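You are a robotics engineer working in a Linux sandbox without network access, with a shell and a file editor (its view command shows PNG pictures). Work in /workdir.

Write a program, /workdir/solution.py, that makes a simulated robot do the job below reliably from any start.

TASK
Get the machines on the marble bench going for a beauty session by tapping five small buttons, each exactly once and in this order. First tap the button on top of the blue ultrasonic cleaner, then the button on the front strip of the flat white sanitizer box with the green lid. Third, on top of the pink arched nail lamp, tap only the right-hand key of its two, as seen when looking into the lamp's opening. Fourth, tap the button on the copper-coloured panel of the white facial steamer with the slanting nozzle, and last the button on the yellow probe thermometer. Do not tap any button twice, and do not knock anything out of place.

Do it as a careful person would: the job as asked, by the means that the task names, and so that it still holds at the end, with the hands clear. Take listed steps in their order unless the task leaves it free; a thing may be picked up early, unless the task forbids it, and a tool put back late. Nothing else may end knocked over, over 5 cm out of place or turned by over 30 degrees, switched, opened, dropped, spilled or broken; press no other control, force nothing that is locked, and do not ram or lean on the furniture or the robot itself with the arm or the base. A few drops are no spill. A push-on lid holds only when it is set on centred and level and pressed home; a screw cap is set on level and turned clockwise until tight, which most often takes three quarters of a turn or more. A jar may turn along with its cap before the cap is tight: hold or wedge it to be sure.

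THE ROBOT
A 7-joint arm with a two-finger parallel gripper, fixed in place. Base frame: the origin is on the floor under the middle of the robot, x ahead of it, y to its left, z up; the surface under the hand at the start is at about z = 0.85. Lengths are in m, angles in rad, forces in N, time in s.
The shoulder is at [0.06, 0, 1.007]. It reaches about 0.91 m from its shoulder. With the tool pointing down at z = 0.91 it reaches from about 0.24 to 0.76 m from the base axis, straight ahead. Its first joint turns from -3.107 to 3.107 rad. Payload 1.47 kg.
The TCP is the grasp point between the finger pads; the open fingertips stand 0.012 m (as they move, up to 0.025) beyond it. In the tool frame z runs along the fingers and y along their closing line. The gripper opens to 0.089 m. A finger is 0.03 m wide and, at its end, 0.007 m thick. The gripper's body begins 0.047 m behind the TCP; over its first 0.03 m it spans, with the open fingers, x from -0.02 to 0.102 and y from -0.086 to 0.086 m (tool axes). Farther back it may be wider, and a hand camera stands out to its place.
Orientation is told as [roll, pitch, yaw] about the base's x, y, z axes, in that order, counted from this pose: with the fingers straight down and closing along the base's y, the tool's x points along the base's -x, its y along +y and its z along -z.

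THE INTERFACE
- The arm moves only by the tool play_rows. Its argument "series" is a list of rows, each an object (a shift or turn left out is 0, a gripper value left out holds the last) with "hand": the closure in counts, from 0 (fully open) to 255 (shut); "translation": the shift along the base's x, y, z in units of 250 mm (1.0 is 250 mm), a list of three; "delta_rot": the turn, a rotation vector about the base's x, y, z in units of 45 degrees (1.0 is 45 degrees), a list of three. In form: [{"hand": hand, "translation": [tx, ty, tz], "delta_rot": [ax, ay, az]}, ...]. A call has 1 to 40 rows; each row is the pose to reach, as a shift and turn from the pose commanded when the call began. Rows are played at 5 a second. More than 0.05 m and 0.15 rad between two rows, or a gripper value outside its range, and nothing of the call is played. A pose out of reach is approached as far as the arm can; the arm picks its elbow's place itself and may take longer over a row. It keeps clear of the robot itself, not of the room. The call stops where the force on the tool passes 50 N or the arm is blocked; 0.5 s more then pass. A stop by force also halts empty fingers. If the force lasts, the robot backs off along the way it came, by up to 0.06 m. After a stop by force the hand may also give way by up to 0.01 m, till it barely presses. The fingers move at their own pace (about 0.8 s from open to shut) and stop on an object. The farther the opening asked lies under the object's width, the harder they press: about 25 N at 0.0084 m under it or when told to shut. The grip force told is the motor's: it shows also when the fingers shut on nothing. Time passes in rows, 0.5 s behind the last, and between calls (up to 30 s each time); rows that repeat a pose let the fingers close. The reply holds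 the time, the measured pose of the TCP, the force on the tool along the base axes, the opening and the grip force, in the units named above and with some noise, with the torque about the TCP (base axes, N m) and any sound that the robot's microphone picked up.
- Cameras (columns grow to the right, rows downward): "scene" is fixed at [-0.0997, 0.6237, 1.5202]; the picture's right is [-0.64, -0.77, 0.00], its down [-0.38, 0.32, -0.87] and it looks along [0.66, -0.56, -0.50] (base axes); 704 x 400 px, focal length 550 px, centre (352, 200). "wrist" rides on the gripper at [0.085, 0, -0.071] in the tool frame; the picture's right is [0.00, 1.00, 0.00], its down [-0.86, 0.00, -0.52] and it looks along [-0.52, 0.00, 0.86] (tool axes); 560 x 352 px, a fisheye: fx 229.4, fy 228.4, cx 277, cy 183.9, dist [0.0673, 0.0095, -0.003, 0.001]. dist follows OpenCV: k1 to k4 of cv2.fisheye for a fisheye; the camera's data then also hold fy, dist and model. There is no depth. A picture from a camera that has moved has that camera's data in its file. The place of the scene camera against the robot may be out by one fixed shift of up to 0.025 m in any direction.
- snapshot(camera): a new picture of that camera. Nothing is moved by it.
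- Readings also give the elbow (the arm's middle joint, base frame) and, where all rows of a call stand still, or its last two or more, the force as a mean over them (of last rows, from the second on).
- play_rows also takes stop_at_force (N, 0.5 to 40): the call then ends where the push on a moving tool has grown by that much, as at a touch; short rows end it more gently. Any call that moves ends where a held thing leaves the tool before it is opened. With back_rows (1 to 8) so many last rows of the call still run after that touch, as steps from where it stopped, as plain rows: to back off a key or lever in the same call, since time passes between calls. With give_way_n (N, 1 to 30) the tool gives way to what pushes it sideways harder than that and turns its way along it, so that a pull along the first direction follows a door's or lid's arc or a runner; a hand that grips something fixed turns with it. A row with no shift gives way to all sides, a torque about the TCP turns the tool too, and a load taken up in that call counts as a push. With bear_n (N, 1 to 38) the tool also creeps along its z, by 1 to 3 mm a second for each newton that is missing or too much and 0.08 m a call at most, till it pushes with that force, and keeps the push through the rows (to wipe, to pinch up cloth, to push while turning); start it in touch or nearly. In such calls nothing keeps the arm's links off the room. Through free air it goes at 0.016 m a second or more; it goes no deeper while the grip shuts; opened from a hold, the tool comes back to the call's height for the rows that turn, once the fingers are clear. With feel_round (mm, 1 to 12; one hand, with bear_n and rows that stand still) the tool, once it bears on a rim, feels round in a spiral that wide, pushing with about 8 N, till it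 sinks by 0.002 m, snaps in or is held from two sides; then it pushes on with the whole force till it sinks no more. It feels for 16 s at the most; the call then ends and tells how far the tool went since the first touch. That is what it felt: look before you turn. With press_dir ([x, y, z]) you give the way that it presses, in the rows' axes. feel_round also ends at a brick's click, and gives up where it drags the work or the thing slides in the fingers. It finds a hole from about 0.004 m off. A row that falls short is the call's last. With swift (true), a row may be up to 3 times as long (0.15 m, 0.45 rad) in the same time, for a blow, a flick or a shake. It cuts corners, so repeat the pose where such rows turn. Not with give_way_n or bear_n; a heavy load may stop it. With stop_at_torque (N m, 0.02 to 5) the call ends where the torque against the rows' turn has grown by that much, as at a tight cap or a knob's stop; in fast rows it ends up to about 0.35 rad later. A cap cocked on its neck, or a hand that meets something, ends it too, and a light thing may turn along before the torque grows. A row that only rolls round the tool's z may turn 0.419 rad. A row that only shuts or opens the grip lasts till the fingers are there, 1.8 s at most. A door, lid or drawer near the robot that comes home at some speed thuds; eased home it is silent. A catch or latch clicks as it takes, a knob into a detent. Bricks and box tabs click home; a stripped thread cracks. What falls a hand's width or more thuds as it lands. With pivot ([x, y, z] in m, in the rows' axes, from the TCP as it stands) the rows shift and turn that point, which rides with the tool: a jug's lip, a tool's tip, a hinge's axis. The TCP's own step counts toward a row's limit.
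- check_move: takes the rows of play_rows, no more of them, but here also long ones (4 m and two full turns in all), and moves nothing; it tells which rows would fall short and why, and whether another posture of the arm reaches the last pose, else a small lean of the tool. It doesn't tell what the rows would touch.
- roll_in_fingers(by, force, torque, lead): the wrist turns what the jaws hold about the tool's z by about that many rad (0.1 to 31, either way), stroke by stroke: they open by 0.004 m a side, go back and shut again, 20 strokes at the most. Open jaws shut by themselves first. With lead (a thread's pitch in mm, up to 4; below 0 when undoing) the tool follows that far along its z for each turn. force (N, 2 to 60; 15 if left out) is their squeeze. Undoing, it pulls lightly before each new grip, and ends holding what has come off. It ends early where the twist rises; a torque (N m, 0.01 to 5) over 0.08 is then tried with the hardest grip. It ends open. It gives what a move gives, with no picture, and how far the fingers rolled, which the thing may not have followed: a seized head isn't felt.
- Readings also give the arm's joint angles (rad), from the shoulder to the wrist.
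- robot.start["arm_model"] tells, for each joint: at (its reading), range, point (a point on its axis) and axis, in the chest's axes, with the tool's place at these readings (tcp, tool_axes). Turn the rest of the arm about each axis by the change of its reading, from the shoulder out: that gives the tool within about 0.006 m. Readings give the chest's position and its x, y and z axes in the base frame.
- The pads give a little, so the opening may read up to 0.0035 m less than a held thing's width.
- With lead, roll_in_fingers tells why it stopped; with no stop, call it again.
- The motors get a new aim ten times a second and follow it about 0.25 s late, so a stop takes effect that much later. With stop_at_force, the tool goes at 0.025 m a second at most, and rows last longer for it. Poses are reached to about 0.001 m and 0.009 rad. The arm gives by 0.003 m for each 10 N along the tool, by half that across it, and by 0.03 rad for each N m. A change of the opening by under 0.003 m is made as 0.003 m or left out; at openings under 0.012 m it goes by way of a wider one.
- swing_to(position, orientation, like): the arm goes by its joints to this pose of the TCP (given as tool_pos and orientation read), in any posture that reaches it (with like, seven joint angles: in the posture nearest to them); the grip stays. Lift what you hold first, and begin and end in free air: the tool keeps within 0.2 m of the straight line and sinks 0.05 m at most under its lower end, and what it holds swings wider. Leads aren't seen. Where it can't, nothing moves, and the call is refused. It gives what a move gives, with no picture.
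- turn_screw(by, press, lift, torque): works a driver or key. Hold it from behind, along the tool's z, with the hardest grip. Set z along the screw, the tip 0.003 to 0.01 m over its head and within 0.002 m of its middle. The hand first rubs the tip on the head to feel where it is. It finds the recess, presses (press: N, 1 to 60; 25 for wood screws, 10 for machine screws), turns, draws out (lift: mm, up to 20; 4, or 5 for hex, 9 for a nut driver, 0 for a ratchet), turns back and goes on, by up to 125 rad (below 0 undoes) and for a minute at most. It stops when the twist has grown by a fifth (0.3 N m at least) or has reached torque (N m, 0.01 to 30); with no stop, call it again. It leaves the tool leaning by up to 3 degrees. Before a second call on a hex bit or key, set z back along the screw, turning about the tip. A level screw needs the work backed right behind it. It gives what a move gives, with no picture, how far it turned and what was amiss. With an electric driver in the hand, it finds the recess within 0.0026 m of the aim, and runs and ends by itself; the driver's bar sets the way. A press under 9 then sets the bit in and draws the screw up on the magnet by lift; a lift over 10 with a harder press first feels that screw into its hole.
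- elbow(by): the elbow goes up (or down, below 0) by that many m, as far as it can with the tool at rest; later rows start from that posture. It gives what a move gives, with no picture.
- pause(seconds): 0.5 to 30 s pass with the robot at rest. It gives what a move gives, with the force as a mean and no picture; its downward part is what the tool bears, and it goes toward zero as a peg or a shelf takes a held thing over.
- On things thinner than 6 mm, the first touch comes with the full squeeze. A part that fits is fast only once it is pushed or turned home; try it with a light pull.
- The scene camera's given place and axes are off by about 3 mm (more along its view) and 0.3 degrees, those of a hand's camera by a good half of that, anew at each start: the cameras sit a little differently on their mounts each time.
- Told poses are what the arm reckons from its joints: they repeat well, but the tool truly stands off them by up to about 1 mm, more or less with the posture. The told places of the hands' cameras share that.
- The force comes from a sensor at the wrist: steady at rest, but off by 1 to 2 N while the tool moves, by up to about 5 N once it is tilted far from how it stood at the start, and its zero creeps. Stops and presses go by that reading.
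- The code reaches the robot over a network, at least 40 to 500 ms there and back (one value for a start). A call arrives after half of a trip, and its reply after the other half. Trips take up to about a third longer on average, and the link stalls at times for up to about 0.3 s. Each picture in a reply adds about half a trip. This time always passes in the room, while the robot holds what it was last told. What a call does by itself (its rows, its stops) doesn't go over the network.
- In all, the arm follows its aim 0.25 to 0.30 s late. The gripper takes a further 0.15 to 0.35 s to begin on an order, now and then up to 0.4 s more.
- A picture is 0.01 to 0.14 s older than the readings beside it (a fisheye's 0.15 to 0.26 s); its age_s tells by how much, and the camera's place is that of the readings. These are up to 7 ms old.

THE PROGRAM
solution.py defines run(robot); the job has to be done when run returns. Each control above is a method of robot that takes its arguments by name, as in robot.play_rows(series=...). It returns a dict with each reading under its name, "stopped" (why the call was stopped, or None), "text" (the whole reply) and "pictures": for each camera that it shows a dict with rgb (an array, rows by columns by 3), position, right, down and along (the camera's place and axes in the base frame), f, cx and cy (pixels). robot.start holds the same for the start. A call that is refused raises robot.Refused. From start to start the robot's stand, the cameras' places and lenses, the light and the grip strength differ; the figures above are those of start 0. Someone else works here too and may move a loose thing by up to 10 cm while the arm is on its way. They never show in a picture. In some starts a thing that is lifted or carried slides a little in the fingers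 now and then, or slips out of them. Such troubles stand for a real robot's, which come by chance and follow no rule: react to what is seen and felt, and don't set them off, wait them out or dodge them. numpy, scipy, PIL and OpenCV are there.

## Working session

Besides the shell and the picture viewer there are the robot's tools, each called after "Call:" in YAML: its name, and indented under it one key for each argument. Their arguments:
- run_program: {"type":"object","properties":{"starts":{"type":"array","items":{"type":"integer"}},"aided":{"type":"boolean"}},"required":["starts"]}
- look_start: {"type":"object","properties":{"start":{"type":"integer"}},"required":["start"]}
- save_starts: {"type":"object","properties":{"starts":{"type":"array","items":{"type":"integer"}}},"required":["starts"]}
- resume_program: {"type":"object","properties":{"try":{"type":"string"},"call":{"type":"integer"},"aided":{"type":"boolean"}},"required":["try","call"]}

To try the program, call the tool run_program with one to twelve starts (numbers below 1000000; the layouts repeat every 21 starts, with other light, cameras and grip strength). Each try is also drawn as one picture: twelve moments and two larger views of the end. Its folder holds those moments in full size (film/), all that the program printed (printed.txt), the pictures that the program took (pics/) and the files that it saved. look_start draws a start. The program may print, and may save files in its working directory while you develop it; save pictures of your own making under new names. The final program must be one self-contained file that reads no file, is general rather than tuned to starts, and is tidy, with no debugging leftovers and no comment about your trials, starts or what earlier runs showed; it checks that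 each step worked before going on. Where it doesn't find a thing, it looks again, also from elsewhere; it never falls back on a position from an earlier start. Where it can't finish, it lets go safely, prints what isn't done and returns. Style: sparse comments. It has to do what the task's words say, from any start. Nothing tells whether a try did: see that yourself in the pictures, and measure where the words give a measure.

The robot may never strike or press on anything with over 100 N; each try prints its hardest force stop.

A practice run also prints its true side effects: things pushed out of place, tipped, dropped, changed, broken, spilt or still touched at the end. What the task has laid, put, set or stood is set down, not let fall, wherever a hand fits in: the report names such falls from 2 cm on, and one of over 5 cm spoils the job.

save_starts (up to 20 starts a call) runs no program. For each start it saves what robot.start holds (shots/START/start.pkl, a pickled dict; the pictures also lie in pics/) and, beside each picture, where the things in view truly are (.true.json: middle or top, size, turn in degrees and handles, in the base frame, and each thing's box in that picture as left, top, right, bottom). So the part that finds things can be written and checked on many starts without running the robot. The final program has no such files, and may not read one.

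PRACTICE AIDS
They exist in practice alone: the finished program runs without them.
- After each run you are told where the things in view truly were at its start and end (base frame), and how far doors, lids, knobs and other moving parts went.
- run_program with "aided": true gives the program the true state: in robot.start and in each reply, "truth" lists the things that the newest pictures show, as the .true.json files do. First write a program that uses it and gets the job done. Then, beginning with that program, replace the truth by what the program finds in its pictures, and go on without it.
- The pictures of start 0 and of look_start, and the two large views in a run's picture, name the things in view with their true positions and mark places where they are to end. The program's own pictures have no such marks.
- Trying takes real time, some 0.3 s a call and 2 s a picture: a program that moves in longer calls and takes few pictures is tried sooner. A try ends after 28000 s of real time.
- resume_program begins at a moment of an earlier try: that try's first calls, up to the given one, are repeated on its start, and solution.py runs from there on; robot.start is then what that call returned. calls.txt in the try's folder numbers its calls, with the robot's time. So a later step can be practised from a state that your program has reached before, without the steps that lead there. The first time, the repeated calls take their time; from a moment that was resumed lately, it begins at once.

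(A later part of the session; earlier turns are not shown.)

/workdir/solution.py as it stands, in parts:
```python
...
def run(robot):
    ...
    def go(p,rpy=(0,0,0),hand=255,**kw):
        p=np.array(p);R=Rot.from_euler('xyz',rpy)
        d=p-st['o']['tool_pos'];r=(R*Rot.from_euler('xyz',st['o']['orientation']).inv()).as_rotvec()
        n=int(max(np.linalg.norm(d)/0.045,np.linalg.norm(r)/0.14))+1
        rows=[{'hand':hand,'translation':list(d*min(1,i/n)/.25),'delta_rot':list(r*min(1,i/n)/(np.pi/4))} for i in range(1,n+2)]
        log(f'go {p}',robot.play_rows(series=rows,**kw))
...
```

Call:
run_program:
  starts: [2]
  aided: true

```text
start 2: the program ran to its end; ended at 86 s after 62 calls; force stops 0; side effects: none; picture: runs/004_start2/film.png
truly, at the start (base frame, m): ultrasonic cleaner start button middle [0.578, 0.434, 0.955], slid to -0.0 (shut 0.0, open 0.003); nail lamp long cure button middle [0.617, -0.01, 0.95], slid to -0.0 (shut 0.0, open 0.003); facial steamer power button middle [0.585, -0.375, 0.873], slid to -0.0 (shut 0.0, open 0.003); bath thermometer power button middle [0.547, -0.425, 0.866], slid to -0.0 (shut 0.0, open 0.003); rinse cup middle [0.472, -0.105, 0.893], turned -90.0 degrees; nail lamp short cure button middle [0.617, 0.03, 0.95], slid to -0.0 (shut 0.0, open 0.003); toothbrush middle [0.437, 0.156, 0.858], turned -90.0 degrees; wax warmer dial middle [0.553, -0.174, 0.886], turned to 0.0 degrees (shut 0.0, open 180.0); comb middle [0.477, 0.155, 0.852], turned -90.0 degrees; powder brush middle [0.522, 0.156, 0.862], turned -90.0 degrees; nail lamp middle [0.65, 0.01, 0.898], turned -90.0 degrees; gel nail stand middle [0.627, 0.01, 0.865], turned 0.0 degrees
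truly, at the end (base frame, m): ultraviolet sanitizer start button middle [0.58, 0.18, 0.893], slid to -0.0 (shut 0.0, open 0.003); nail lamp long cure button middle [0.617, -0.01, 0.95], slid to -0.0 (shut 0.0, open 0.003); facial steamer power button middle [0.587, -0.375, 0.873], slid to -0.0 (shut 0.0, open 0.003); bath thermometer power button middle [0.547, -0.425, 0.866], slid to -0.0 (shut 0.0, open 0.003); facial steamer middle [0.662, -0.375, 0.958], turned -90.0 degrees; bath thermometer middle [0.547, -0.487, 0.856], turned -90.0 degrees; diffuser cover middle [0.652, -0.525, 0.934], turned -90.0 degrees; scent diffuser power button middle [0.589, -0.522, 0.866], slid to -0.0 (shut 0.0, open 0.003); scent diffuser middle [0.65, -0.525, 0.888], turned -90.0 degrees; wax warmer middle [0.645, -0.2, 0.899], turned -90.0 degrees; wax warmer dial middle [0.553, -0.174, 0.886], turned to 0.0 degrees (shut 0.0, open 180.0); vitamin tablet middle [0.497, -0.62, 0.866], turned -90.0 degrees; vitamin tablet middle [0.518, -0.629, 0.866], turned -90.0 degrees; pill dispenser lid middle [0.498, -0.65, 0.887], turned to -0.0 degrees (shut 0.0, open 105.0); vitamin tablet middle [0.476, -0.629, 0.866], turned -90.0 degrees; pill tray middle [0.497, -0.65, 0.867], turned to -0.0 degrees (shut 0.0, open 360.0)
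truly, parts that move: ultrasonic cleaner start button slides from 0 (shut) to 3 (open) mm: -0 at the start, -0 to -0 on the way, -0 at the end; nail lamp long cure button slides from 0 (shut) to 3 (open) mm: -0 at the start, -0 to -0 on the way, -0 at the end; facial steamer power button slides from 0 (shut) to 3 (open) mm: -0 at the start, -0 to -0 on the way, -0 at the end; bath thermometer power button slides from 0 (shut) to 3 (open) mm: -0 at the start, -0 to -0 on the way, -0 at the end; nail lamp short cure button slides from 0 (shut) to 3 (open) mm: -0 at the start, -0 to -0 on the way, -0 at the end; wax warmer dial turns from 0 (shut) to 180 (open) degrees: 0 at the start, 0 to 0 on the way, 0 at the end; ultraviolet sanitizer lid turns from 0 (shut) to 105 (open) degrees: -0 at the start, -0 to -0 on the way, -0 at the end; ultrasonic cleaner lid turns from 0 (shut) to 105 (open) degrees: -0 at the start, -0 to -0 on the way, -0 at the end
les': [-0.408, 0.723, -0.553, 1.031, 0.353, 1.478, 2.262]}
go [ 0.547 -0.425  0.928] {'stopped': None, 'time': 70.0, 'tool_pos': [0.5469, -0.425, 0.9288], 'orientation': [-0.002, -0.005, 0.002], 'ft_force': [0.1, 0.3, -0.4], 'joint angles': [-0.368, 0.717, -0.55, 1.225, 0.368, 1.292, 2.234]}
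go [ 0.547 -0.425  0.908] {'stopped': None, 'time': 71.8, 'tool_pos': [0.5468, -0.4247, 0.9079], 'orientation': [0.0, 0.002, 0.002], 'ft_force': [0.2, 0.2, 0.2], 'joint angles': [-0.365, 0.737, -0.545, 1.253, 0.374, 1.253, 2.231]}
press {'stopped': None, 'time': 76.8, 'tool_pos': [0.5469, -0.4244, 0.9076], 'orientation': [0.0, 0.002, 0.002], 'ft_force': [-0.3, 0.7, -0.1], 'joint angles': [-0.363, 0.735, -0.545, 1.257, 0.374, 1.25, 2.231], 'a touch in row 13; it went on from row 17': '', 'heard': 'click'}
time: 76.8
tool_pos: [0.5469, -0.4244, 0.9076]
orientation: [0.0, 0.002, 0.002]
ft_force: [-0.3, 0.7, -0.1]
ft_torque: [-0.11, -0.03, 0.0]
gripper_width: 0.0
finger_force: 22.4
joint angles: [-0.363, 0.735, -0.545, 1.257, 0.374, 1.25, 2.231]
elbow: [0.2651, -0.1071, 1.194]
joints allow a turn about the tool's z of: [0.873, -5.76]
a touch in row 13; it went on from row 17
chest position: [0.0002, 0.0001, 1.0069]
chest axes: [[1.0, 0.0, 0.0], [0.0, 1.0, 0.0], [0.0, 0.0, 1.0]]
heard: click
go [ 0.547 -0.425  0.928] {'stopped': None, 'time': 78.0, 'tool_pos': [0.5469, -0.4251, 0.9279], 'orientation': [0.0, 0.002, 0.002], 'ft_force': [0.3, 0.4, 0.0], 'joint angles': [-0.372, 0.726, -0.55, 1.213, 0.367, 1.302, 2.238]}
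go [ 0.547 -0.425  1.08 ] {'stopped': None, 'time': 81.9, 'tool_pos': [0.545, -0.4241, 1.0788], 'orientation': [-0.002, -0.014, -0.003], 'ft_force': [0.3, 0.1, -0.4], 'joint angles': [-0.81, 0.895, 0.405, 0.396, -0.323, 1.862, 2.498]}
go [ 0.45 -0.3   1.15] {'stopped': None, 'time': 83.4, 'tool_pos': [0.5229, -0.394, 1.0984], 'orientation': [0.002, 0.002, -0.005], 'ft_force': [-0.1, 0.2, -0.3], 'joint angles': [-0.667, 1.073, 0.44, -0.07, -0.457, 2.133, 2.445], 'out of reach, approached as far as the arm can': 'row 2 (row 2: joint 4 at its end (1 is at the shoulder); short by 0.042 m and 0.0 rad)'}
go [0.5  0.25 1.1 ] {'stopped': None, 'time': 85.6, 'tool_pos': [0.5244, -0.3905, 1.099], 'orientation': [0.005, 0.009, 0.004], 'ft_force': [0.4, 0.1, -0.7], 'joint angles': [-0.663, 1.066, 0.438, -0.058, -0.456, 2.136, 2.443], 'out of reach, approached as far as the arm can': 'row 1 (row 1: joint 4 at its end (1 is at the shoulder); short by 0.04 m and 0.087 rad)'}
```

```bash
cd /workdir; grep -E "^(go|press|swing)" runs/004_start2/printed.txt | sed -e "s/'stopped': None, //; s/'orientation'/o/; s/'joint angles'/q/; s/'tool_pos'/p/; s/'ft_force'/F/" | cut -c1-330
cat > dev/show.py <<'E'
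import pickle,sys,cv2,numpy as np
S=pickle.load(open(sys.argv[1]+'/shots.pkl','rb'))
tags=sys.argv[2].split(',');nc=int(sys.argv[3])
ims=[]
for t in tags:
    o=[o for o in S if o['tag']==t][0]
    im=list(o['pictures'].values())[0]['rgb'][:,:,::-1].copy()
    im=cv2.resize(im,(560,352))
    cv2.putText(im,f"{t} {o.get('time')}",(5,20),0,0.6,(0,255,255),2); ims.append(im)
while len(ims)%nc: ims.append(ims[0]*0)
cv2.imwrite('/workdir/dev/v.png',np.vstack([np.hstack(ims[i:i+nc]) for i in range(0,len(ims),nc)]))
E
python3 dev/show.py runs/004_start2 0a,0b,0d,1a,1b,1d,2a,2b,2d,3a,3b,3d,4a,4b,4d 3
```

```text
swing {'time': 3.3, p: [0.45, 0.3003, 1.1805], o: [0.004, 0.0, 1.569], F: [-0.2, -0.1, -0.1], q: [0.614, 0.145, 0.047, 1.244, -0.005, 1.756, 2.232]}
go [0.45 0.3  1.18] {'time': 5.7, p: [0.4497, 0.2994, 1.1798], o: [-0.005, 0.002, 1.569], F: [-0.6, 0.3, -0.1], q: [0.614, 0.134, 0.049, 1.262, -0.012, 1.744, 2.234]}
go [0.578 0.434 1.08 ] {'time': 8.3, p: [0.5427, 0.3968, 1.107], o: [0.0, -0.004, 1.576], F: [-0.2, 0.4, -0.1], q: [0.672, 0.855, 0.073, 0.354, -0.058, 1.93, 2.265], 'out of reach, approached as far as the arm can': 'row 4 (row 4: the arm is stretched; short by 0.016 m and 0.0 rad)'}
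go [0.578 0.434 1.017] {'time': 10.3, p: [0.572, 0.4286, 1.0262], o: [0.002, -0.002, 1.567], F: [0.4, 0.2, -0.2], q: [0.691, 0.958, 0.021, 0.424, -0.016, 1.759, 2.274], 'out of reach, approached as far as the arm can': 'row 3 (row 3: the arm is stretched; short by 0.012 m and 0.0 rad)'}
go [0.578 0.434 0.997] {'time': 12.2, p: [0.5782, 0.4335, 0.9971], o: [-0.007, 0.002, 1.576], F: [-0.1, 0.3, 0.3], q: [0.702, 0.88, -0.009, 0.653, 0.0, 1.604, 2.262]}
press {'time': 17.2, p: [0.5785, 0.4338, 0.9964], o: [-0.007, 0.002, 1.576], F: [-0.2, 0.6, 0.2], q: [0.703, 0.878, -0.01, 0.658, 0.002, 1.6, 2.262], 'a touch in row 13; it went on from row 17': '', 'heard': 'click, click'}
go [0.578 0.434 1.017] {'time': 18.2, p: [0.5772, 0.4334, 1.0093], o: [0.0, -0.002, 1.568], F: [0.2, 0.6, 0.0], q: [0.7, 0.96, -0.009, 0.473, 0.009, 1.709, 2.269], 'out of reach, approached as far as the arm can': 'row 1 (row 1: the arm is stretched; short by 0.008 m and 0.0 rad)'}
go [0.578 0.434 1.08 ] {'time': 19.9, p: [0.5767, 0.4332, 1.0114], o: [0.0, -0.002, 1.568], F: [-0.2, 0.3, -0.6], q: [0.7, 0.976, -0.009, 0.438, 0.009, 1.728, 2.269], 'out of reach, approached as far as the arm can': 'row 1 (row 1: the arm is stretched; short by 0.033 m and 0.0 rad)'}
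go [0.576 0.18  1.08 ] {'time': 22.5, p: [0.575, 0.1796, 1.0802], o: [0.0, 0.0, 1.569], F: [0.0, 0.5, -0.4], q: [0.426, 0.246, -0.11, 1.41, 0.028, 1.487, 1.89]}
go [0.576 0.18  0.955] {'time': 24.7, p: [0.5761, 0.1802, 0.9546], o: [-0.002, 0.005, 1.578], F: [0.0, 0.4, 0.3], q: [0.429, 0.265, -0.103, 1.744, 0.024, 1.133, 1.883]}
go [0.576 0.18  0.935] {'time': 26.5, p: [0.5762, 0.1797, 0.9348], o: [0.0, -0.001, 1.569], F: [-0.2, 0.1, -0.5], q: [0.426, 0.283, -0.101, 1.778, 0.033, 1.082, 1.885]}
press {'time': 31.9, p: [0.576, 0.1796, 0.9343], o: [0.0, -0.001, 1.569], F: [-0.1, 0.3, -0.3], q: [0.426, 0.281, -0.101, 1.782, 0.033, 1.079, 1.885], 'a touch in row 14; it went on from row 17': '', 'heard': 'click'}
go [0.576 0.18  0.955] {'time': 33.2, p: [0.5767, 0.18, 0.9561], o: [-0.002, -0.001, 1.569], F: [0.0, 0.4, -0.3], q: [0.426, 0.265, -0.101, 1.74, 0.031, 1.134, 1.887]}
go [0.576 0.18  1.08 ] {'time': 35.4, p: [0.5756, 0.1801, 1.0799], o: [0.003, 0.0, 1.569], F: [0.1, 0.3, -0.4], q: [0.419, 0.25, -0.101, 1.403, 0.026, 1.492, 1.892]}
go [ 0.617 -0.01   1.08 ] {'time': 37.5, p: [0.6172, -0.01, 1.0802], o: [0.004, -0.002, 1.568], F: [0.1, 0.5, -0.2], q: [0.162, 0.302, -0.229, 1.34, 0.068, 1.511, 1.513]}
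go [ 0.617 -0.01   1.012] {'time': 39.5, p: [0.6168, -0.0096, 1.0111], o: [-0.002, 0.002, 1.576], F: [0.3, 0.3, 0.1], q: [0.175, 0.279, -0.223, 1.569, 0.061, 1.299, 1.506]}
go [ 0.617 -0.01   0.992] {'time': 41.3, p: [0.6171, -0.0102, 0.9926], o: [-0.002, 0.002, 1.567], F: [0.7, 0.5, 0.1], q: [0.175, 0.286, -0.223, 1.613, 0.065, 1.248, 1.513]}
press {'time': 46.2, p: [0.6171, -0.0102, 0.9923], o: [-0.003, 0.002, 1.567], F: [0.3, 0.2, -0.5], q: [0.175, 0.284, -0.223, 1.614, 0.063, 1.246, 1.513], 'a touch in row 13; it went on from row 17': '', 'heard': 'click'}
go [ 0.617 -0.01   1.012] {'time': 47.5, p: [0.6171, -0.0101, 1.012], o: [0.002, 0.0, 1.576], F: [0.0, 0.4, -0.2], q: [0.169, 0.284, -0.223, 1.559, 0.065, 1.307, 1.504]}
go [ 0.617 -0.01   1.08 ] {'time': 49.5, p: [0.617, -0.0099, 1.0802], o: [-0.002, 0.0, 1.567], F: [-0.1, 0.3, -0.5], q: [0.162, 0.295, -0.225, 1.351, 0.066, 1.503, 1.515]}
go [ 0.45 -0.3   1.15] {'time': 53.0, p: [0.4496, -0.2999, 1.1497], o: [0.0, -0.005, -0.004], F: [0.3, 0.7, -0.4], q: [-0.133, 0.106, -0.574, 1.407, 0.063, 1.642, 2.445]}
go [ 0.53128195 -0.375       0.98245061] {'time': 55.6, p: [0.5318, -0.3748, 0.9815], o: [0.002, -0.299, 0.007], F: [0.7, 0.6, 0.5], q: [-0.264, 0.319, -0.543, 1.709, 0.449, 0.984, 2.149]}
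go [ 0.54128195 -0.375       0.93245061] {'time': 57.6, p: [0.5414, -0.3754, 0.9332], o: [0.0, -0.295, -0.002], F: [0.2, 0.9, 0.4], q: [-0.271, 0.391, -0.518, 1.751, 0.508, 0.883, 2.115]}
go [ 0.54628195 -0.375       0.89245061] {'time': 59.5, p: [0.546, -0.3746, 0.8925], o: [-0.001, -0.302, -0.002], F: [0.8, 0.9, 1.1], q: [-0.284, 0.449, -0.485, 1.789, 0.572, 0.791, 2.063]}
press {'time': 64.5, p: [0.5452, -0.374, 0.893], o: [-0.003, -0.304, 0.0], F: [0.5, 0.9, 0.6], q: [-0.283, 0.443, -0.487, 1.796, 0.574, 0.787, 2.059], 'a touch in row 12; it went on from row 14': '', 'heard': 'click'}
go [ 0.54128195 -0.375       0.93245061] {'time': 65.8, p: [0.5412, -0.3763, 0.9324], o: [0.0, -0.3, -0.002], F: [0.1, 0.7, 0.6], q: [-0.271, 0.393, -0.518, 1.754, 0.517, 0.876, 2.107]}
go [ 0.547 -0.425  0.99 ] {'time': 68.0, p: [0.5473, -0.4248, 0.9894], o: [0.002, 0.005, 0.002], F: [0.0, 0.6, -0.1], q: [-0.408, 0.723, -0.553, 1.031, 0.353, 1.478, 2.262]}
go [ 0.547 -0.425  0.928] {'time': 70.0, p: [0.5469, -0.425, 0.9288], o: [-0.002, -0.005, 0.002], F: [0.1, 0.3, -0.4], q: [-0.368, 0.717, -0.55, 1.225, 0.368, 1.292, 2.234]}
go [ 0.547 -0.425  0.908] {'time': 71.8, p: [0.5468, -0.4247, 0.9079], o: [0.0, 0.002, 0.002], F: [0.2, 0.2, 0.2], q: [-0.365, 0.737, -0.545, 1.253, 0.374, 1.253, 2.231]}
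press {'time': 76.8, p: [0.5469, -0.4244, 0.9076], o: [0.0, 0.002, 0.002], F: [-0.3, 0.7, -0.1], q: [-0.363, 0.735, -0.545, 1.257, 0.374, 1.25, 2.231], 'a touch in row 13; it went on from row 17': '', 'heard': 'click'}
go [ 0.547 -0.425  0.928] {'time': 78.0, p: [0.5469, -0.4251, 0.9279], o: [0.0, 0.002, 0.002], F: [0.3, 0.4, 0.0], q: [-0.372, 0.726, -0.55, 1.213, 0.367, 1.302, 2.238]}
go [ 0.547 -0.425  1.08 ] {'time': 81.9, p: [0.545, -0.4241, 1.0788], o: [-0.002, -0.014, -0.003], F: [0.3, 0.1, -0.4], q: [-0.81, 0.895, 0.405, 0.396, -0.323, 1.862, 2.498]}
go [ 0.45 -0.3   1.15] {'time': 83.4, p: [0.5229, -0.394, 1.0984], o: [0.002, 0.002, -0.005], F: [-0.1, 0.2, -0.3], q: [-0.667, 1.073, 0.44, -0.07, -0.457, 2.133, 2.445], 'out of reach, approached as far as the arm can': 'row 2 (row 2: joint 4 at its end (1 is at the shoulder); short by 0.042 m and 0.0 rad)'}
go [0.5  0.25 1.1 ] {'time': 85.6, p: [0.5244, -0.3905, 1.099], o: [0.005, 0.009, 0.004], F: [0.4, 0.1, -0.7], q: [-0.663, 1.066, 0.438, -0.058, -0.456, 2.136, 2.443], 'out of reach, approached as far as the arm can': 'row 1 (row 1: joint 4 at its end (1 is at the shoulder); short by 0.04 m and 0.087 rad)'}
```

View /workdir/dev/v.png

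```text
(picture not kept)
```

```bash
cd /workdir; python3 - <<'E'
import pickle
for s in range(0,40,3):
    print(s,pickle.load(open(f'shots/{s}/start.pkl','rb'))['joint angles'])
E
cat > dev/base.py <<'E'
import numpy as np, pickle
from scipy.spatial.transform import Rotation as Rot
DOWN=Rot.from_euler('y',np.pi)
def att(yaw,lean): return Rot.from_euler('ZY',[yaw,-lean],degrees=True)
class A:
    def __init__(s,robot):
        s.r=robot; s.o=robot.start; s.shots=[]; s.T={}; s.note(s.o)
        ref={'ultrasonic cleaner start button':.434,'ultraviolet sanitizer start button':.18,'nail lamp long cure button':-.01}
        s.off=[t['centre'][1]-ref[t['name']] for t in s.o['truth'] if t['name'] in ref][0]
    def note(s,o):
        for t in o.get('truth',[]):
            n=t['name']
            if n in s.T and 'ring' not in n and 'tablet' not in n and 'cell' not in n and 'battery' not in n and np.linalg.norm(np.subtract(t['centre'],s.T[n]['centre']))>0.004: print('MOVED',n,s.T[n]['centre'],t['centre'],s.T[n].get('yaw'),t.get('yaw'),s.o['time'])
            s.T[n]=t
    def go(s,p,R,hand=255,hold=1,**kw):
        d=np.array(p)-s.o['tool_pos'];r=(R*Rot.from_euler('xyz',s.o['orientation']).inv()).as_rotvec()
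        n=int(max(np.linalg.norm(d)/0.045,np.linalg.norm(r)/0.14))+1
        rows=[{'hand':hand,'translation':list(d*min(1,i/n)/.25),'delta_rot':list(r*min(1,i/n)/(np.pi/4))} for i in range(1,n+1+hold)]
        s.o=s.r.play_rows(series=rows,**kw)
        if s.o['stopped'] or 'out of reach' in s.o['text']: print('SHORT',p,s.o['text'])
    def snap(s,tag,c='wrist'):
        o=s.r.snapshot(camera=c); o['tag']=tag; o['time']=s.o['time']; o['arm']=s.o; s.shots.append(o); s.note(o); return o
    def save(s): pickle.dump(s.shots,open('shots.pkl','wb'))
B=[(0.578,0.434,0.957),(0.58,0.18,0.895),(0.617,-0.01,0.952),(0.583,-0.375,0.873),(0.547,-0.425,0.868)]
N=['ultrasonic cleaner start button','ultraviolet sanitizer start button','nail lamp long cure button','facial steamer power button','bath thermometer power button']
E
cp dev/base.py solution.py; cat >> solution.py <<'E'
def run(robot):
    a=A(robot)
    a.o=robot.swing_to(position=[0.45,0.3,1.15],orientation=[0,0,np.pi/2],like=[0.6,0,0,1.3,0,1.8,2.2])
    for i,(R,c,d) in enumerate([(att(90,20),[.015,0,.025],[0,0,-1]),(att(90,0),[0,-.005,.025],[0,0,-1]),(att(90,0),[0,0,.025],[0,0,-1]),(att(0,17),[-.015,0,.025],[1,0,0]),(att(0,0),[0,0,.025],[0,0,-1])]):
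        b=np.array(B[i])+[0,a.off,0]; d=np.array(d,float)
        p=b-(R*DOWN).apply(c)
        look=p+[-0.07,0,0.09]
        if i==3: a.go([0.47,look[1],1.09],R)
        a.go(look,R); a.snap(f'{i}a')
        a.go(p-0.02*d,R); a.go(p-0.005*d,R,hold=3); f0=np.array(a.o['mean force'])
        print(N[i],a.o['joint angles'])
        out=[];k=0
        for sg in (1,-1):
            for j in range(24 if sg>0 else k):
                a.o=robot.play_rows(series=[{'translation':list(sg*d*0.0005/.25)}]*3)
                F=-(np.array(a.o['mean force'])-f0)@d
                out.append(f"{(a.o['tool_pos']-p)@d*1000:.1f}:{F:.1f}"+(f"[{a.o['heard']}]" if 'heard' in a.o else ''))
                if sg>0:
                    k+=1
                    if F>(5 if i==3 else 8): break
        print(' '.join(out))
        a.go(p-0.02*d,R); a.go(look,R); a.snap(f'{i}d'); a.o=robot.pause(seconds=3); a.snap(f'{i}e')
    a.save()
E
```

```text
0 [-0.852, -0.298, -0.017, 1.602, -0.005, 1.836, 2.272]
3 [1.243, -0.742, -0.517, 1.693, -0.393, 2.087, -2.498]
6 [-0.553, -0.284, -0.169, 1.529, -0.052, 1.89, 2.409]
9 [-0.648, -0.213, -0.042, 1.637, -0.009, 1.717, 2.45]
12 [-0.494, -0.159, -0.222, 1.635, -0.035, 1.662, 2.424]
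15 [0.693, -0.115, 0.009, 1.588, 0.002, 1.667, -2.442]
18 [-0.096, -0.115, -0.66, 1.312, -0.075, 1.918, 2.363]
21 [-1.791, -0.761, 0.757, 1.691, 0.546, 1.993, 2.192]
24 [-0.606, -0.302, 0.044, 1.545, 0.012, 1.897, 2.578]
27 [-0.628, -0.293, -0.031, 1.723, -0.01, 1.712, 2.484]
30 [0.702, -0.216, -0.003, 1.578, -0.002, 1.784, -2.443]
33 [-1.051, -0.302, -0.028, 1.571, -0.009, 1.873, 2.063]
36 [-1.778, -0.707, 0.757, 1.628, 0.517, 2.012, 2.224]
39 [0.808, -0.291, 0.009, 1.571, 0.003, 1.862, -2.323]
```

Call:
run_program:
  starts: [0,2]
  aided: true

```text
start 0: the program ran to its end; ended at 356 s after 287 calls; force stops 0; side effects: none; picture: runs/005_start0/film.png
truly, at the start (base frame, m): ultrasonic cleaner start button middle [0.578, 0.484, 0.955], slid to -0.0 (shut 0.0, open 0.003); ultraviolet sanitizer start button middle [0.58, 0.23, 0.893], slid to -0.0 (shut 0.0, open 0.003); nail lamp long cure button middle [0.617, 0.04, 0.95], slid to -0.0 (shut 0.0, open 0.003); facial steamer power button middle [0.585, -0.325, 0.873], slid to -0.0 (shut 0.0, open 0.003); rinse cup middle [0.472, -0.055, 0.893], turned -90.0 degrees
truly, at the end (base frame, m): ultrasonic cleaner start button middle [0.578, 0.484, 0.955], slid to -0.0 (shut 0.0, open 0.003); ultraviolet sanitizer start button middle [0.58, 0.23, 0.893], slid to -0.0 (shut 0.0, open 0.003); nail lamp long cure button middle [0.617, 0.04, 0.95], slid to -0.0 (shut 0.0, open 0.003); facial steamer power button middle [0.589, -0.325, 0.873], slid to -0.0 (shut 0.0, open 0.003); bath thermometer middle [0.547, -0.438, 0.856], turned -90.0 degrees; scent diffuser power button middle [0.589, -0.472, 0.866], slid to -0.0 (shut 0.0, open 0.003); facial steamer middle [0.664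, -0.325, 0.958], turned -90.0 degrees; diffuser cover middle [0.652, -0.475, 0.934], turned -90.0 degrees; vitamin tablet middle [0.497, -0.57, 0.866], turned -90.0 degrees; scent diffuser middle [0.65, -0.475, 0.888], turned -90.0 degrees; vitamin tablet middle [0.476, -0.579, 0.866], turned -90.0 degrees; pill dispenser lid middle [0.498, -0.6, 0.887], turned to -0.0 degrees (shut 0.0, open 105.0); pill tray middle [0.497, -0.6, 0.867], turned to -0.0 degrees (shut 0.0, open 360.0); wax warmer dial middle [0.553, -0.124, 0.886], turned to 0.0 degrees (shut 0.0, open 180.0); pill dispenser middle [0.497, -0.624, 0.867], turned -90.0 degrees; wax warmer middle [0.645, -0.15, 0.899], turned -90.0 degrees
truly, parts that move: ultrasonic cleaner start button slides from 0 (shut) to 3 (open) mm: -0 at the start, -0 to 3 on the way, -0 at the end; ultraviolet sanitizer start button slides from 0 (shut) to 3 (open) mm: -0 at the start, -0 to 3 on the way, -0 at the end; nail lamp long cure button slides from 0 (shut) to 3 (open) mm: -0 at the start, -0 to 3 on the way, -0 at the end; facial steamer power button slides from 0 (shut) to 3 (open) mm: -0 at the start, -0 to 3 on the way, -0 at the end; ultraviolet sanitizer lid turns from 0 (shut) to 105 (open) degrees: -0 at the start, -0 to -0 on the way, -0 at the end; nail lamp short cure button slides from 0 (shut) to 3 (open) mm: -0 at the start, -0 to -0 on the way, -0 at the end; ultrasonic cleaner lid turns from 0 (shut) to 105 (open) degrees: -0 at the start, -0 to -0 on the way, -0 at the end; hot towel cabinet door turns from 0 (shut) to 88 (open) degrees: 0 at the start, 0 to 0 on the way, 0 at the end
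 -1.2:0.2 0.0:-0.0 0.0:0.0 0.3:1.2 0.5:1.6 0.8:2.0 1.0:2.3 1.8:3.1 1.8:3.0 2.1:3.4[click] 2.2:3.5 2.7:4.2 2.7:4.2 2.9:4.4 2.9:4.4 3.5:5.2 3.3:4.8 3.3:4.8 2.9:4.1 2.9:4.1 2.7:3.8 2.1:3.2 2.1:3.2 1.8:2.9 1.8:2.8 1.2:2.2 1.1:2.1 0.7:1.6 0.5:1.2 0.5:0.5 -0.8:-0.0 -0.7:-0.0 -1.9:-0.0 -1.9:-0.1 -2.6:-0.1 -2.6:-0.2 -3.8:-0.1 -3.8:-0.1 -4.7:-0.1 -4.7:-0.1
ultraviolet sanitizer start button [0.436, 0.344, -0.019, 1.719, 0.005, 1.075, 1.986]
-4.6:0.2 -4.5:0.2 -3.5:0.2 -3.6:0.2 -2.4:0.2 -2.5:0.2 -1.4:0.2 -1.5:0.2 -0.4:0.3 -0.5:0.3 0.3:0.7 0.4:0.9 1.0:1.4 1.0:1.5 1.5:1.8 2.0:2.1 2.3:2.3[click] 2.4:2.4 2.7:2.6 3.4:3.7 3.4:3.7 3.5:4.5 3.5:6.1 3.5:6.0 3.5:6.1 3.5:4.7 3.5:4.7 3.4:3.1 3.4:3.1 2.6:2.7 2.6:2.6 2.0:2.3 2.0:2.2 1.5:1.9 1.1:1.7 0.7:1.5 0.4:1.3 -0.5:0.5 -0.4:0.5 -1.6:0.4 -1.5:0.5 -2.5:0.5 -2.4:0.5 -3.4:0.5 -3.3:0.5 -4.4:0.4 -4.3:0.4 -5.6:0.3
nail lamp long cure button [0.227, 0.295, -0.182, 1.625, 0.056, 1.227, 1.607]
-5.4:0.2 -4.4:0.2 -4.5:0.2 -3.5:0.2 -3.6:0.2 -2.5:0.2 -2.6:0.2 -1.5:0.2 -1.6:0.2 -0.5:0.2 0.2:0.3 0.2:0.3 0.7:1.2 0.9:1.4 1.4:1.7 1.9:2.0 2.2:2.1 2.4:2.4[click] 3.4:3.0 3.4:3.1 3.6:4.2 3.6:4.3 3.6:5.7 3.6:5.9 3.6:5.9 3.6:4.5 3.6:4.6 3.5:3.2 3.5:3.2 2.6:2.7 2.6:2.6 1.9:2.1 1.4:1.9 1.4:1.8 1.0:1.5 0.6:1.2 0.4:1.0 -0.9:0.2 -0.8:0.2 -1.9:0.2 -1.8:0.2 -2.8:0.3 -2.7:0.3 -4.0:0.2 -3.9:0.3 -4.7:0.2 -4.6:0.2 -5.7:0.1
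facial steamer power button [-0.148, 0.379, -0.522, 1.897, 0.546, 0.73, 2.147]
-4.7:0.1 -3.2:0.0 -3.3:0.1 -3.3:0.1 -1.8:0.2 -1.8:0.3 -1.8:0.3 -1.0:0.3 -0.3:0.2 0.6:0.3 0.6:0.3 0.9:1.1 1.4:1.5 1.7:1.9[click] 1.7:1.9 2.9:2.3 3.0:2.3 3.7:2.9 3.7:3.0 4.4:3.7 5.2:3.5 5.2:3.5 6.0:3.6 6.9:3.5 6.5:2.8 6.2:2.4 5.8:2.2 5.1:1.9 4.8:1.7 4.0:1.1 4.0:1.1 3.2:0.3 2.5:0.3 2.5:0.3 1.7:0.3 1.2:0.3 1.2:0.3 -0.5:0.2 -0.5:0.2 -0.5:0.2 -1.7:0.4 -1.7:0.3 -1.7:0.3 -2.4:0.4 -3.3:0.3 -3.9:0.3 -3.9:0.3 -4.6:0.3
MOVED facial steamer power button [0.585, -0.325, 0.873] [0.589, -0.325, 0.873] None None 282.6
MOVED facial steamer [0.66, -0.325, 0.958] [0.664, -0.325, 0.958] -90.0 -90.0 282.6
bath thermometer power button [-0.227, 0.614, -0.572, 1.491, 0.354, 1.133, 2.279]
-5.1:0.1 -3.9:0.1 -3.9:0.1 -3.0:0.1 -3.1:0.1 -2.0:0.2 -2.1:0.2 -0.9:0.2 -1.0:0.3 0.2:0.2 0.1:0.3 0.6:1.4 1.0:1.9 1.0:2.0 1.5:2.4 1.7:2.7 2.6:3.3[click] 2.7:3.4 3.1:3.7 3.1:3.8 3.5:4.1 3.5:4.3 3.6:5.9 3.6:5.9 3.6:5.9 3.6:5.8 3.6:4.5 3.6:4.6 3.1:3.8 2.6:3.6 2.4:3.4 1.7:2.7 1.7:2.6 1.2:2.2 1.2:2.0 0.6:1.7 0.3:1.3 0.2:0.6 -0.9:0.1 -0.8:0.1 -1.9:0.1 -1.8:0.1 -2.5:0.1 -2.4:0.2 -3.8:0.2 -3.7:0.2 -4.8:0.3 -4.7:0.3

start 2: the program ran to its end; ended at 434 s after 287 calls; force stops 0; side effects: none; picture: runs/005_start2/film.png
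truly, at the start (base frame, m): ultrasonic cleaner start button middle [0.578, 0.434, 0.955], slid to -0.0 (shut 0.0, open 0.003); nail lamp long cure button middle [0.617, -0.01, 0.95], slid to -0.0 (shut 0.0, open 0.003); facial steamer power button middle [0.585, -0.375, 0.873], slid to -0.0 (shut 0.0, open 0.003); bath thermometer power button middle [0.547, -0.425, 0.866], slid to -0.0 (shut 0.0, open 0.003); rinse cup middle [0.472, -0.105, 0.893], turned -90.0 degrees; nail lamp short cure button middle [0.617, 0.03, 0.95], slid to -0.0 (shut 0.0, open 0.003); toothbrush middle [0.437, 0.156, 0.858], turned -90.0 degrees; wax warmer dial middle [0.553, -0.174, 0.886], turned to 0.0 degrees (shut 0.0, open 180.0); comb middle [0.477, 0.155, 0.852], turned -90.0 degrees; powder brush middle [0.522, 0.156, 0.862], turned -90.0 degrees; nail lamp middle [0.65, 0.01, 0.898], turned -90.0 degrees; gel nail stand middle [0.627, 0.01, 0.865], turned 0.0 degrees
truly, at the end (base frame, m): nail lamp long cure button middle [0.617, -0.01, 0.95], slid to -0.0 (shut 0.0, open 0.003); facial steamer power button middle [0.587, -0.375, 0.873], slid to -0.0 (shut 0.0, open 0.003); bath thermometer power button middle [0.547, -0.425, 0.866], slid to -0.0 (shut 0.0, open 0.003); bath thermometer middle [0.547, -0.488, 0.856], turned -90.0 degrees; scent diffuser power button middle [0.589, -0.522, 0.866], slid to -0.0 (shut 0.0, open 0.003); facial steamer middle [0.662, -0.375, 0.958], turned -90.0 degrees; diffuser cover middle [0.652, -0.525, 0.934], turned -90.0 degrees; vitamin tablet middle [0.497, -0.62, 0.866], turned -90.0 degrees; scent diffuser middle [0.65, -0.525, 0.888], turned -90.0 degrees; vitamin tablet middle [0.476, -0.629, 0.866], turned -90.0 degrees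; pill dispenser lid middle [0.498, -0.65, 0.887], turned to -0.0 degrees (shut 0.0, open 105.0); pill tray middle [0.497, -0.65, 0.867], turned to -0.0 degrees (shut 0.0, open 360.0); wax warmer dial middle [0.553, -0.174, 0.886], turned to 0.0 degrees (shut 0.0, open 180.0); pill dispenser middle [0.497, -0.674, 0.867], turned -90.0 degrees; wax warmer middle [0.645, -0.2, 0.899], turned -90.0 degrees; makeup brush washer power button middle [0.591, -0.667, 0.867], slid to -0.0 (shut 0.0, open 0.003)
truly, parts that move: ultrasonic cleaner start button slides from 0 (shut) to 3 (open) mm: -0 at the start, -0 to 2.8 on the way, -0 at the end; nail lamp long cure button slides from 0 (shut) to 3 (open) mm: -0 at the start, -0 to 3 on the way, -0 at the end; facial steamer power button slides from 0 (shut) to 3 (open) mm: -0 at the start, -0 to 3 on the way, -0 at the end; bath thermometer power button slides from 0 (shut) to 3 (open) mm: -0 at the start, -0 to 3 on the way, -0 at the end; nail lamp short cure button slides from 0 (shut) to 3 (open) mm: -0 at the start, -0 to -0 on the way, -0 at the end; wax warmer dial turns from 0 (shut) to 180 (open) degrees: 0 at the start, 0 to 0 on the way, 0 at the end; ultraviolet sanitizer lid turns from 0 (shut) to 105 (open) degrees: -0 at the start, -0 to -0 on the way, -0 at the end; ultrasonic cleaner lid turns from 0 (shut) to 105 (open) degrees: -0 at the start, -0 to -0 on the way, -0 at the end
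c cleaner start button [0.565, 0.572, 0.077, 1.265, 0.267, 1.107, 2.1]
-5.2:0.1 -4.0:0.4 -4.1:0.4 -3.0:0.4 -3.1:0.4 -2.1:0.6 -2.2:0.6 -1.0:0.4 -1.1:0.4 -0.2:0.4 -0.3:0.4 0.8:0.4 0.7:0.4 1.6:0.9 1.6:1.1 2.1:1.8 2.6:2.2 3.0:2.4 3.3:2.7 3.5:2.9 4.1:3.5[click] 4.1:3.5 4.4:3.7 4.8:3.9 4.8:3.9 4.3:3.4 4.1:3.3 3.9:3.2 3.5:2.7 3.4:2.7 2.5:2.2 2.0:1.8 1.9:1.6 1.7:1.1 1.4:0.5 1.3:0.3 0.3:0.2 0.4:0.2 -0.9:0.3 -0.8:0.3 -1.6:0.6 -1.5:0.6 -3.1:0.4 -3.0:0.4 -3.9:0.3 -3.8:0.3 -4.8:0.5 -5.9:0.3
ultraviolet sanitizer start button [0.405, 0.291, -0.075, 1.794, 0.024, 1.061, 1.892]
-4.7:0.2 -3.5:0.3 -3.6:0.3 -2.8:0.4 -2.9:0.5 -1.7:0.2 -1.8:0.2 -0.7:0.4 -0.8:0.4 0.2:0.3 0.1:0.2 1.3:0.3 1.2:0.4 1.7:1.3 1.8:1.7 2.3:2.0 2.6:2.3 2.8:2.6 3.6:3.6[click] 3.6:3.7 4.1:4.1 4.5:4.3 4.7:4.5 4.7:4.6 4.7:4.6 4.7:4.6 4.2:4.1 3.7:3.8 3.5:3.7 2.9:2.9 2.9:2.7 2.4:2.1 2.4:1.9 2.0:1.6 1.9:0.8 0.7:0.2 0.8:0.2 -0.3:0.2 -0.2:0.1 -1.4:0.3 -1.2:0.2 -2.6:0.0 -2.5:-0.0 -3.5:-0.1 -3.4:-0.1 -4.7:-0.1 -4.6:-0.1 -5.4:-0.2
nail lamp long cure button [0.19, 0.293, -0.244, 1.632, 0.075, 1.225, 1.501]
-5.1:0.2 -4.3:0.1 -4.4:0.1 -3.3:-0.4 -3.4:-0.4 -2.3:-0.3 -2.4:-0.3 -1.4:-0.4 -1.4:-0.4 -0.3:-0.3 -0.4:-0.3 0.8:-0.3 0.7:-0.2 1.6:-0.2 1.5:-0.2 2.3:0.9 3.0:1.2 3.0:1.4 3.4:1.6 3.8:1.8[click] 4.2:2.1 4.4:2.3 4.6:2.4 4.7:3.9 4.7:2.8 4.7:2.8 4.0:2.0 4.0:1.9 3.6:1.6 3.1:1.2 2.6:0.9 2.2:0.8 2.0:0.6 1.7:0.3 1.1:-0.4 1.1:-0.4 -0.2:-0.5 -0.1:-0.5 -1.2:-0.5 -1.1:-0.5 -2.2:-0.3 -2.1:-0.4 -3.1:-0.4 -3.0:-0.4 -4.1:-0.5 -4.0:-0.5 -5.1:-0.2 -5.0:-0.3
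facial steamer power button [-0.216, 0.496, -0.565, 1.742, 0.62, 0.829, 2.056]
-4.5:0.2 -4.5:0.2 -3.5:0.2 -3.5:0.2 -2.4:0.4 -2.4:0.4 -1.4:0.5 -1.4:0.6 -0.5:0.4 -0.5:0.5 0.6:0.7 0.6:0.7 1.3:1.4 1.3:1.5 2.0:1.8 2.0:1.8 2.5:2.1[click] 3.3:2.5 4.0:3.0 4.4:3.3 4.4:3.4 4.9:3.4 5.3:3.8 5.7:3.5 5.7:3.5 5.5:2.7 4.9:2.2 4.6:2.1 4.2:1.9 3.9:1.8 3.5:1.5 3.1:1.3 2.8:1.1 2.0:0.0 2.0:0.0 0.5:0.2 0.5:0.2 -0.3:0.2 -0.3:0.2 -1.2:0.1 -1.3:0.1 -2.4:-0.1 -2.4:-0.1 -3.4:-0.0 -3.4:-0.0 -4.5:-0.0 -4.5:-0.1 -4.5:-0.1
bath thermometer power button [-0.323, 0.752, -0.607, 1.283, 0.429, 1.227, 2.197]
-5.5:0.2 -4.4:0.4 -4.5:0.4 -3.2:0.3 -3.3:0.2 -2.7:0.1 -2.6:0.1 -1.4:0.1 -1.4:0.1 -0.4:-0.0 -0.5:-0.1 0.4:0.1 0.3:0.1 1.7:0.2 1.6:0.2 2.3:0.8 2.3:0.9 2.9:1.2 3.0:1.3 3.5:1.4 4.1:1.9[click] 4.4:2.3 4.8:2.4 5.5:3.5 5.4:3.1 4.5:2.6 4.0:2.4 4.1:2.3 3.5:2.0 3.1:1.8 2.8:1.6 2.4:1.4 1.6:0.4 1.6:0.3 0.4:0.1 0.5:0.0 -0.6:0.1 -0.5:0.1 -1.5:0.0 -1.4:-0.0 -2.5:0.1 -2.3:0.2 -3.6:0.5 -3.4:0.5 -4.4:0.5 -4.3:0.5 -5.6:0.5 -5.5:0.5
```

```bash
cd /workdir; python3 dev/show.py runs/005_start0 0a,0d,0e,1a,1d,1e,2a,2d,2e,3a,3d,4d 3
cp dev/base.py solution.py; cat >> solution.py <<'E'
def run(robot):
    a=A(robot)
    a.o=robot.swing_to(position=[0.45,0.3,1.15],orientation=[0,0,np.pi/2],like=[0.6,0,0,1.3,0,1.8,2.2])
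    def rep(tag,t0):
        k=[k for k in a.o if 'touch' in k]
        return f"{tag}:{a.o.get('heard','').count('click')}c/{k[0].split()[4][:-1] if k else '-'}/{a.o['time']-t0:.1f}s"
    for i,R,c,d in [(0,att(90,20),[.015,0,.025],[0,0,-1]),(1,att(90,0),[0,-.005,.025],[0,0,-1]),(2,att(90,0),[0,0,.025],[0,0,-1]),(4,att(0,0),[0,0,.025],[0,0,-1])]:
        b=np.array(B[i])+[0,a.off,0]; d=np.array(d,float)
        p=b-(R*DOWN).apply(c)
        look=p+[-0.07,0,0.09]
        if i==4: a.go([0.47,look[1],1.09],R)
        a.go(look,R)
        out=[]
        for step,F in [(2,5),(2,5),(2,7),(1,5),(1,7),(4,5),(2,3)]:
            a.go(p-0.012*d,R); t0=a.o['time']; n=24//step
            rows=[{'translation':list(d*step*0.001*k/.25)} for k in range(1,n+1)]+[{'translation':list(d*0.004/.25)}]
            a.o=robot.play_rows(series=rows,stop_at_force=F,back_rows=1)
            out.append(rep(f's{step}F{F}',t0))
        for depth in (4,6,8):
            a.go(p-0.012*d,R); t0=a.o['time']
            rows=[{'translation':list(d*k*0.001/.25)} for k in (5,10,12+depth/2,12+depth,12+depth,0)]
            a.o=robot.play_rows(series=rows)
            out.append(rep(f'pos{depth}',t0))
        print(i,' '.join(out))
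        a.go(look,R)
E
```

```text
(no output)
```

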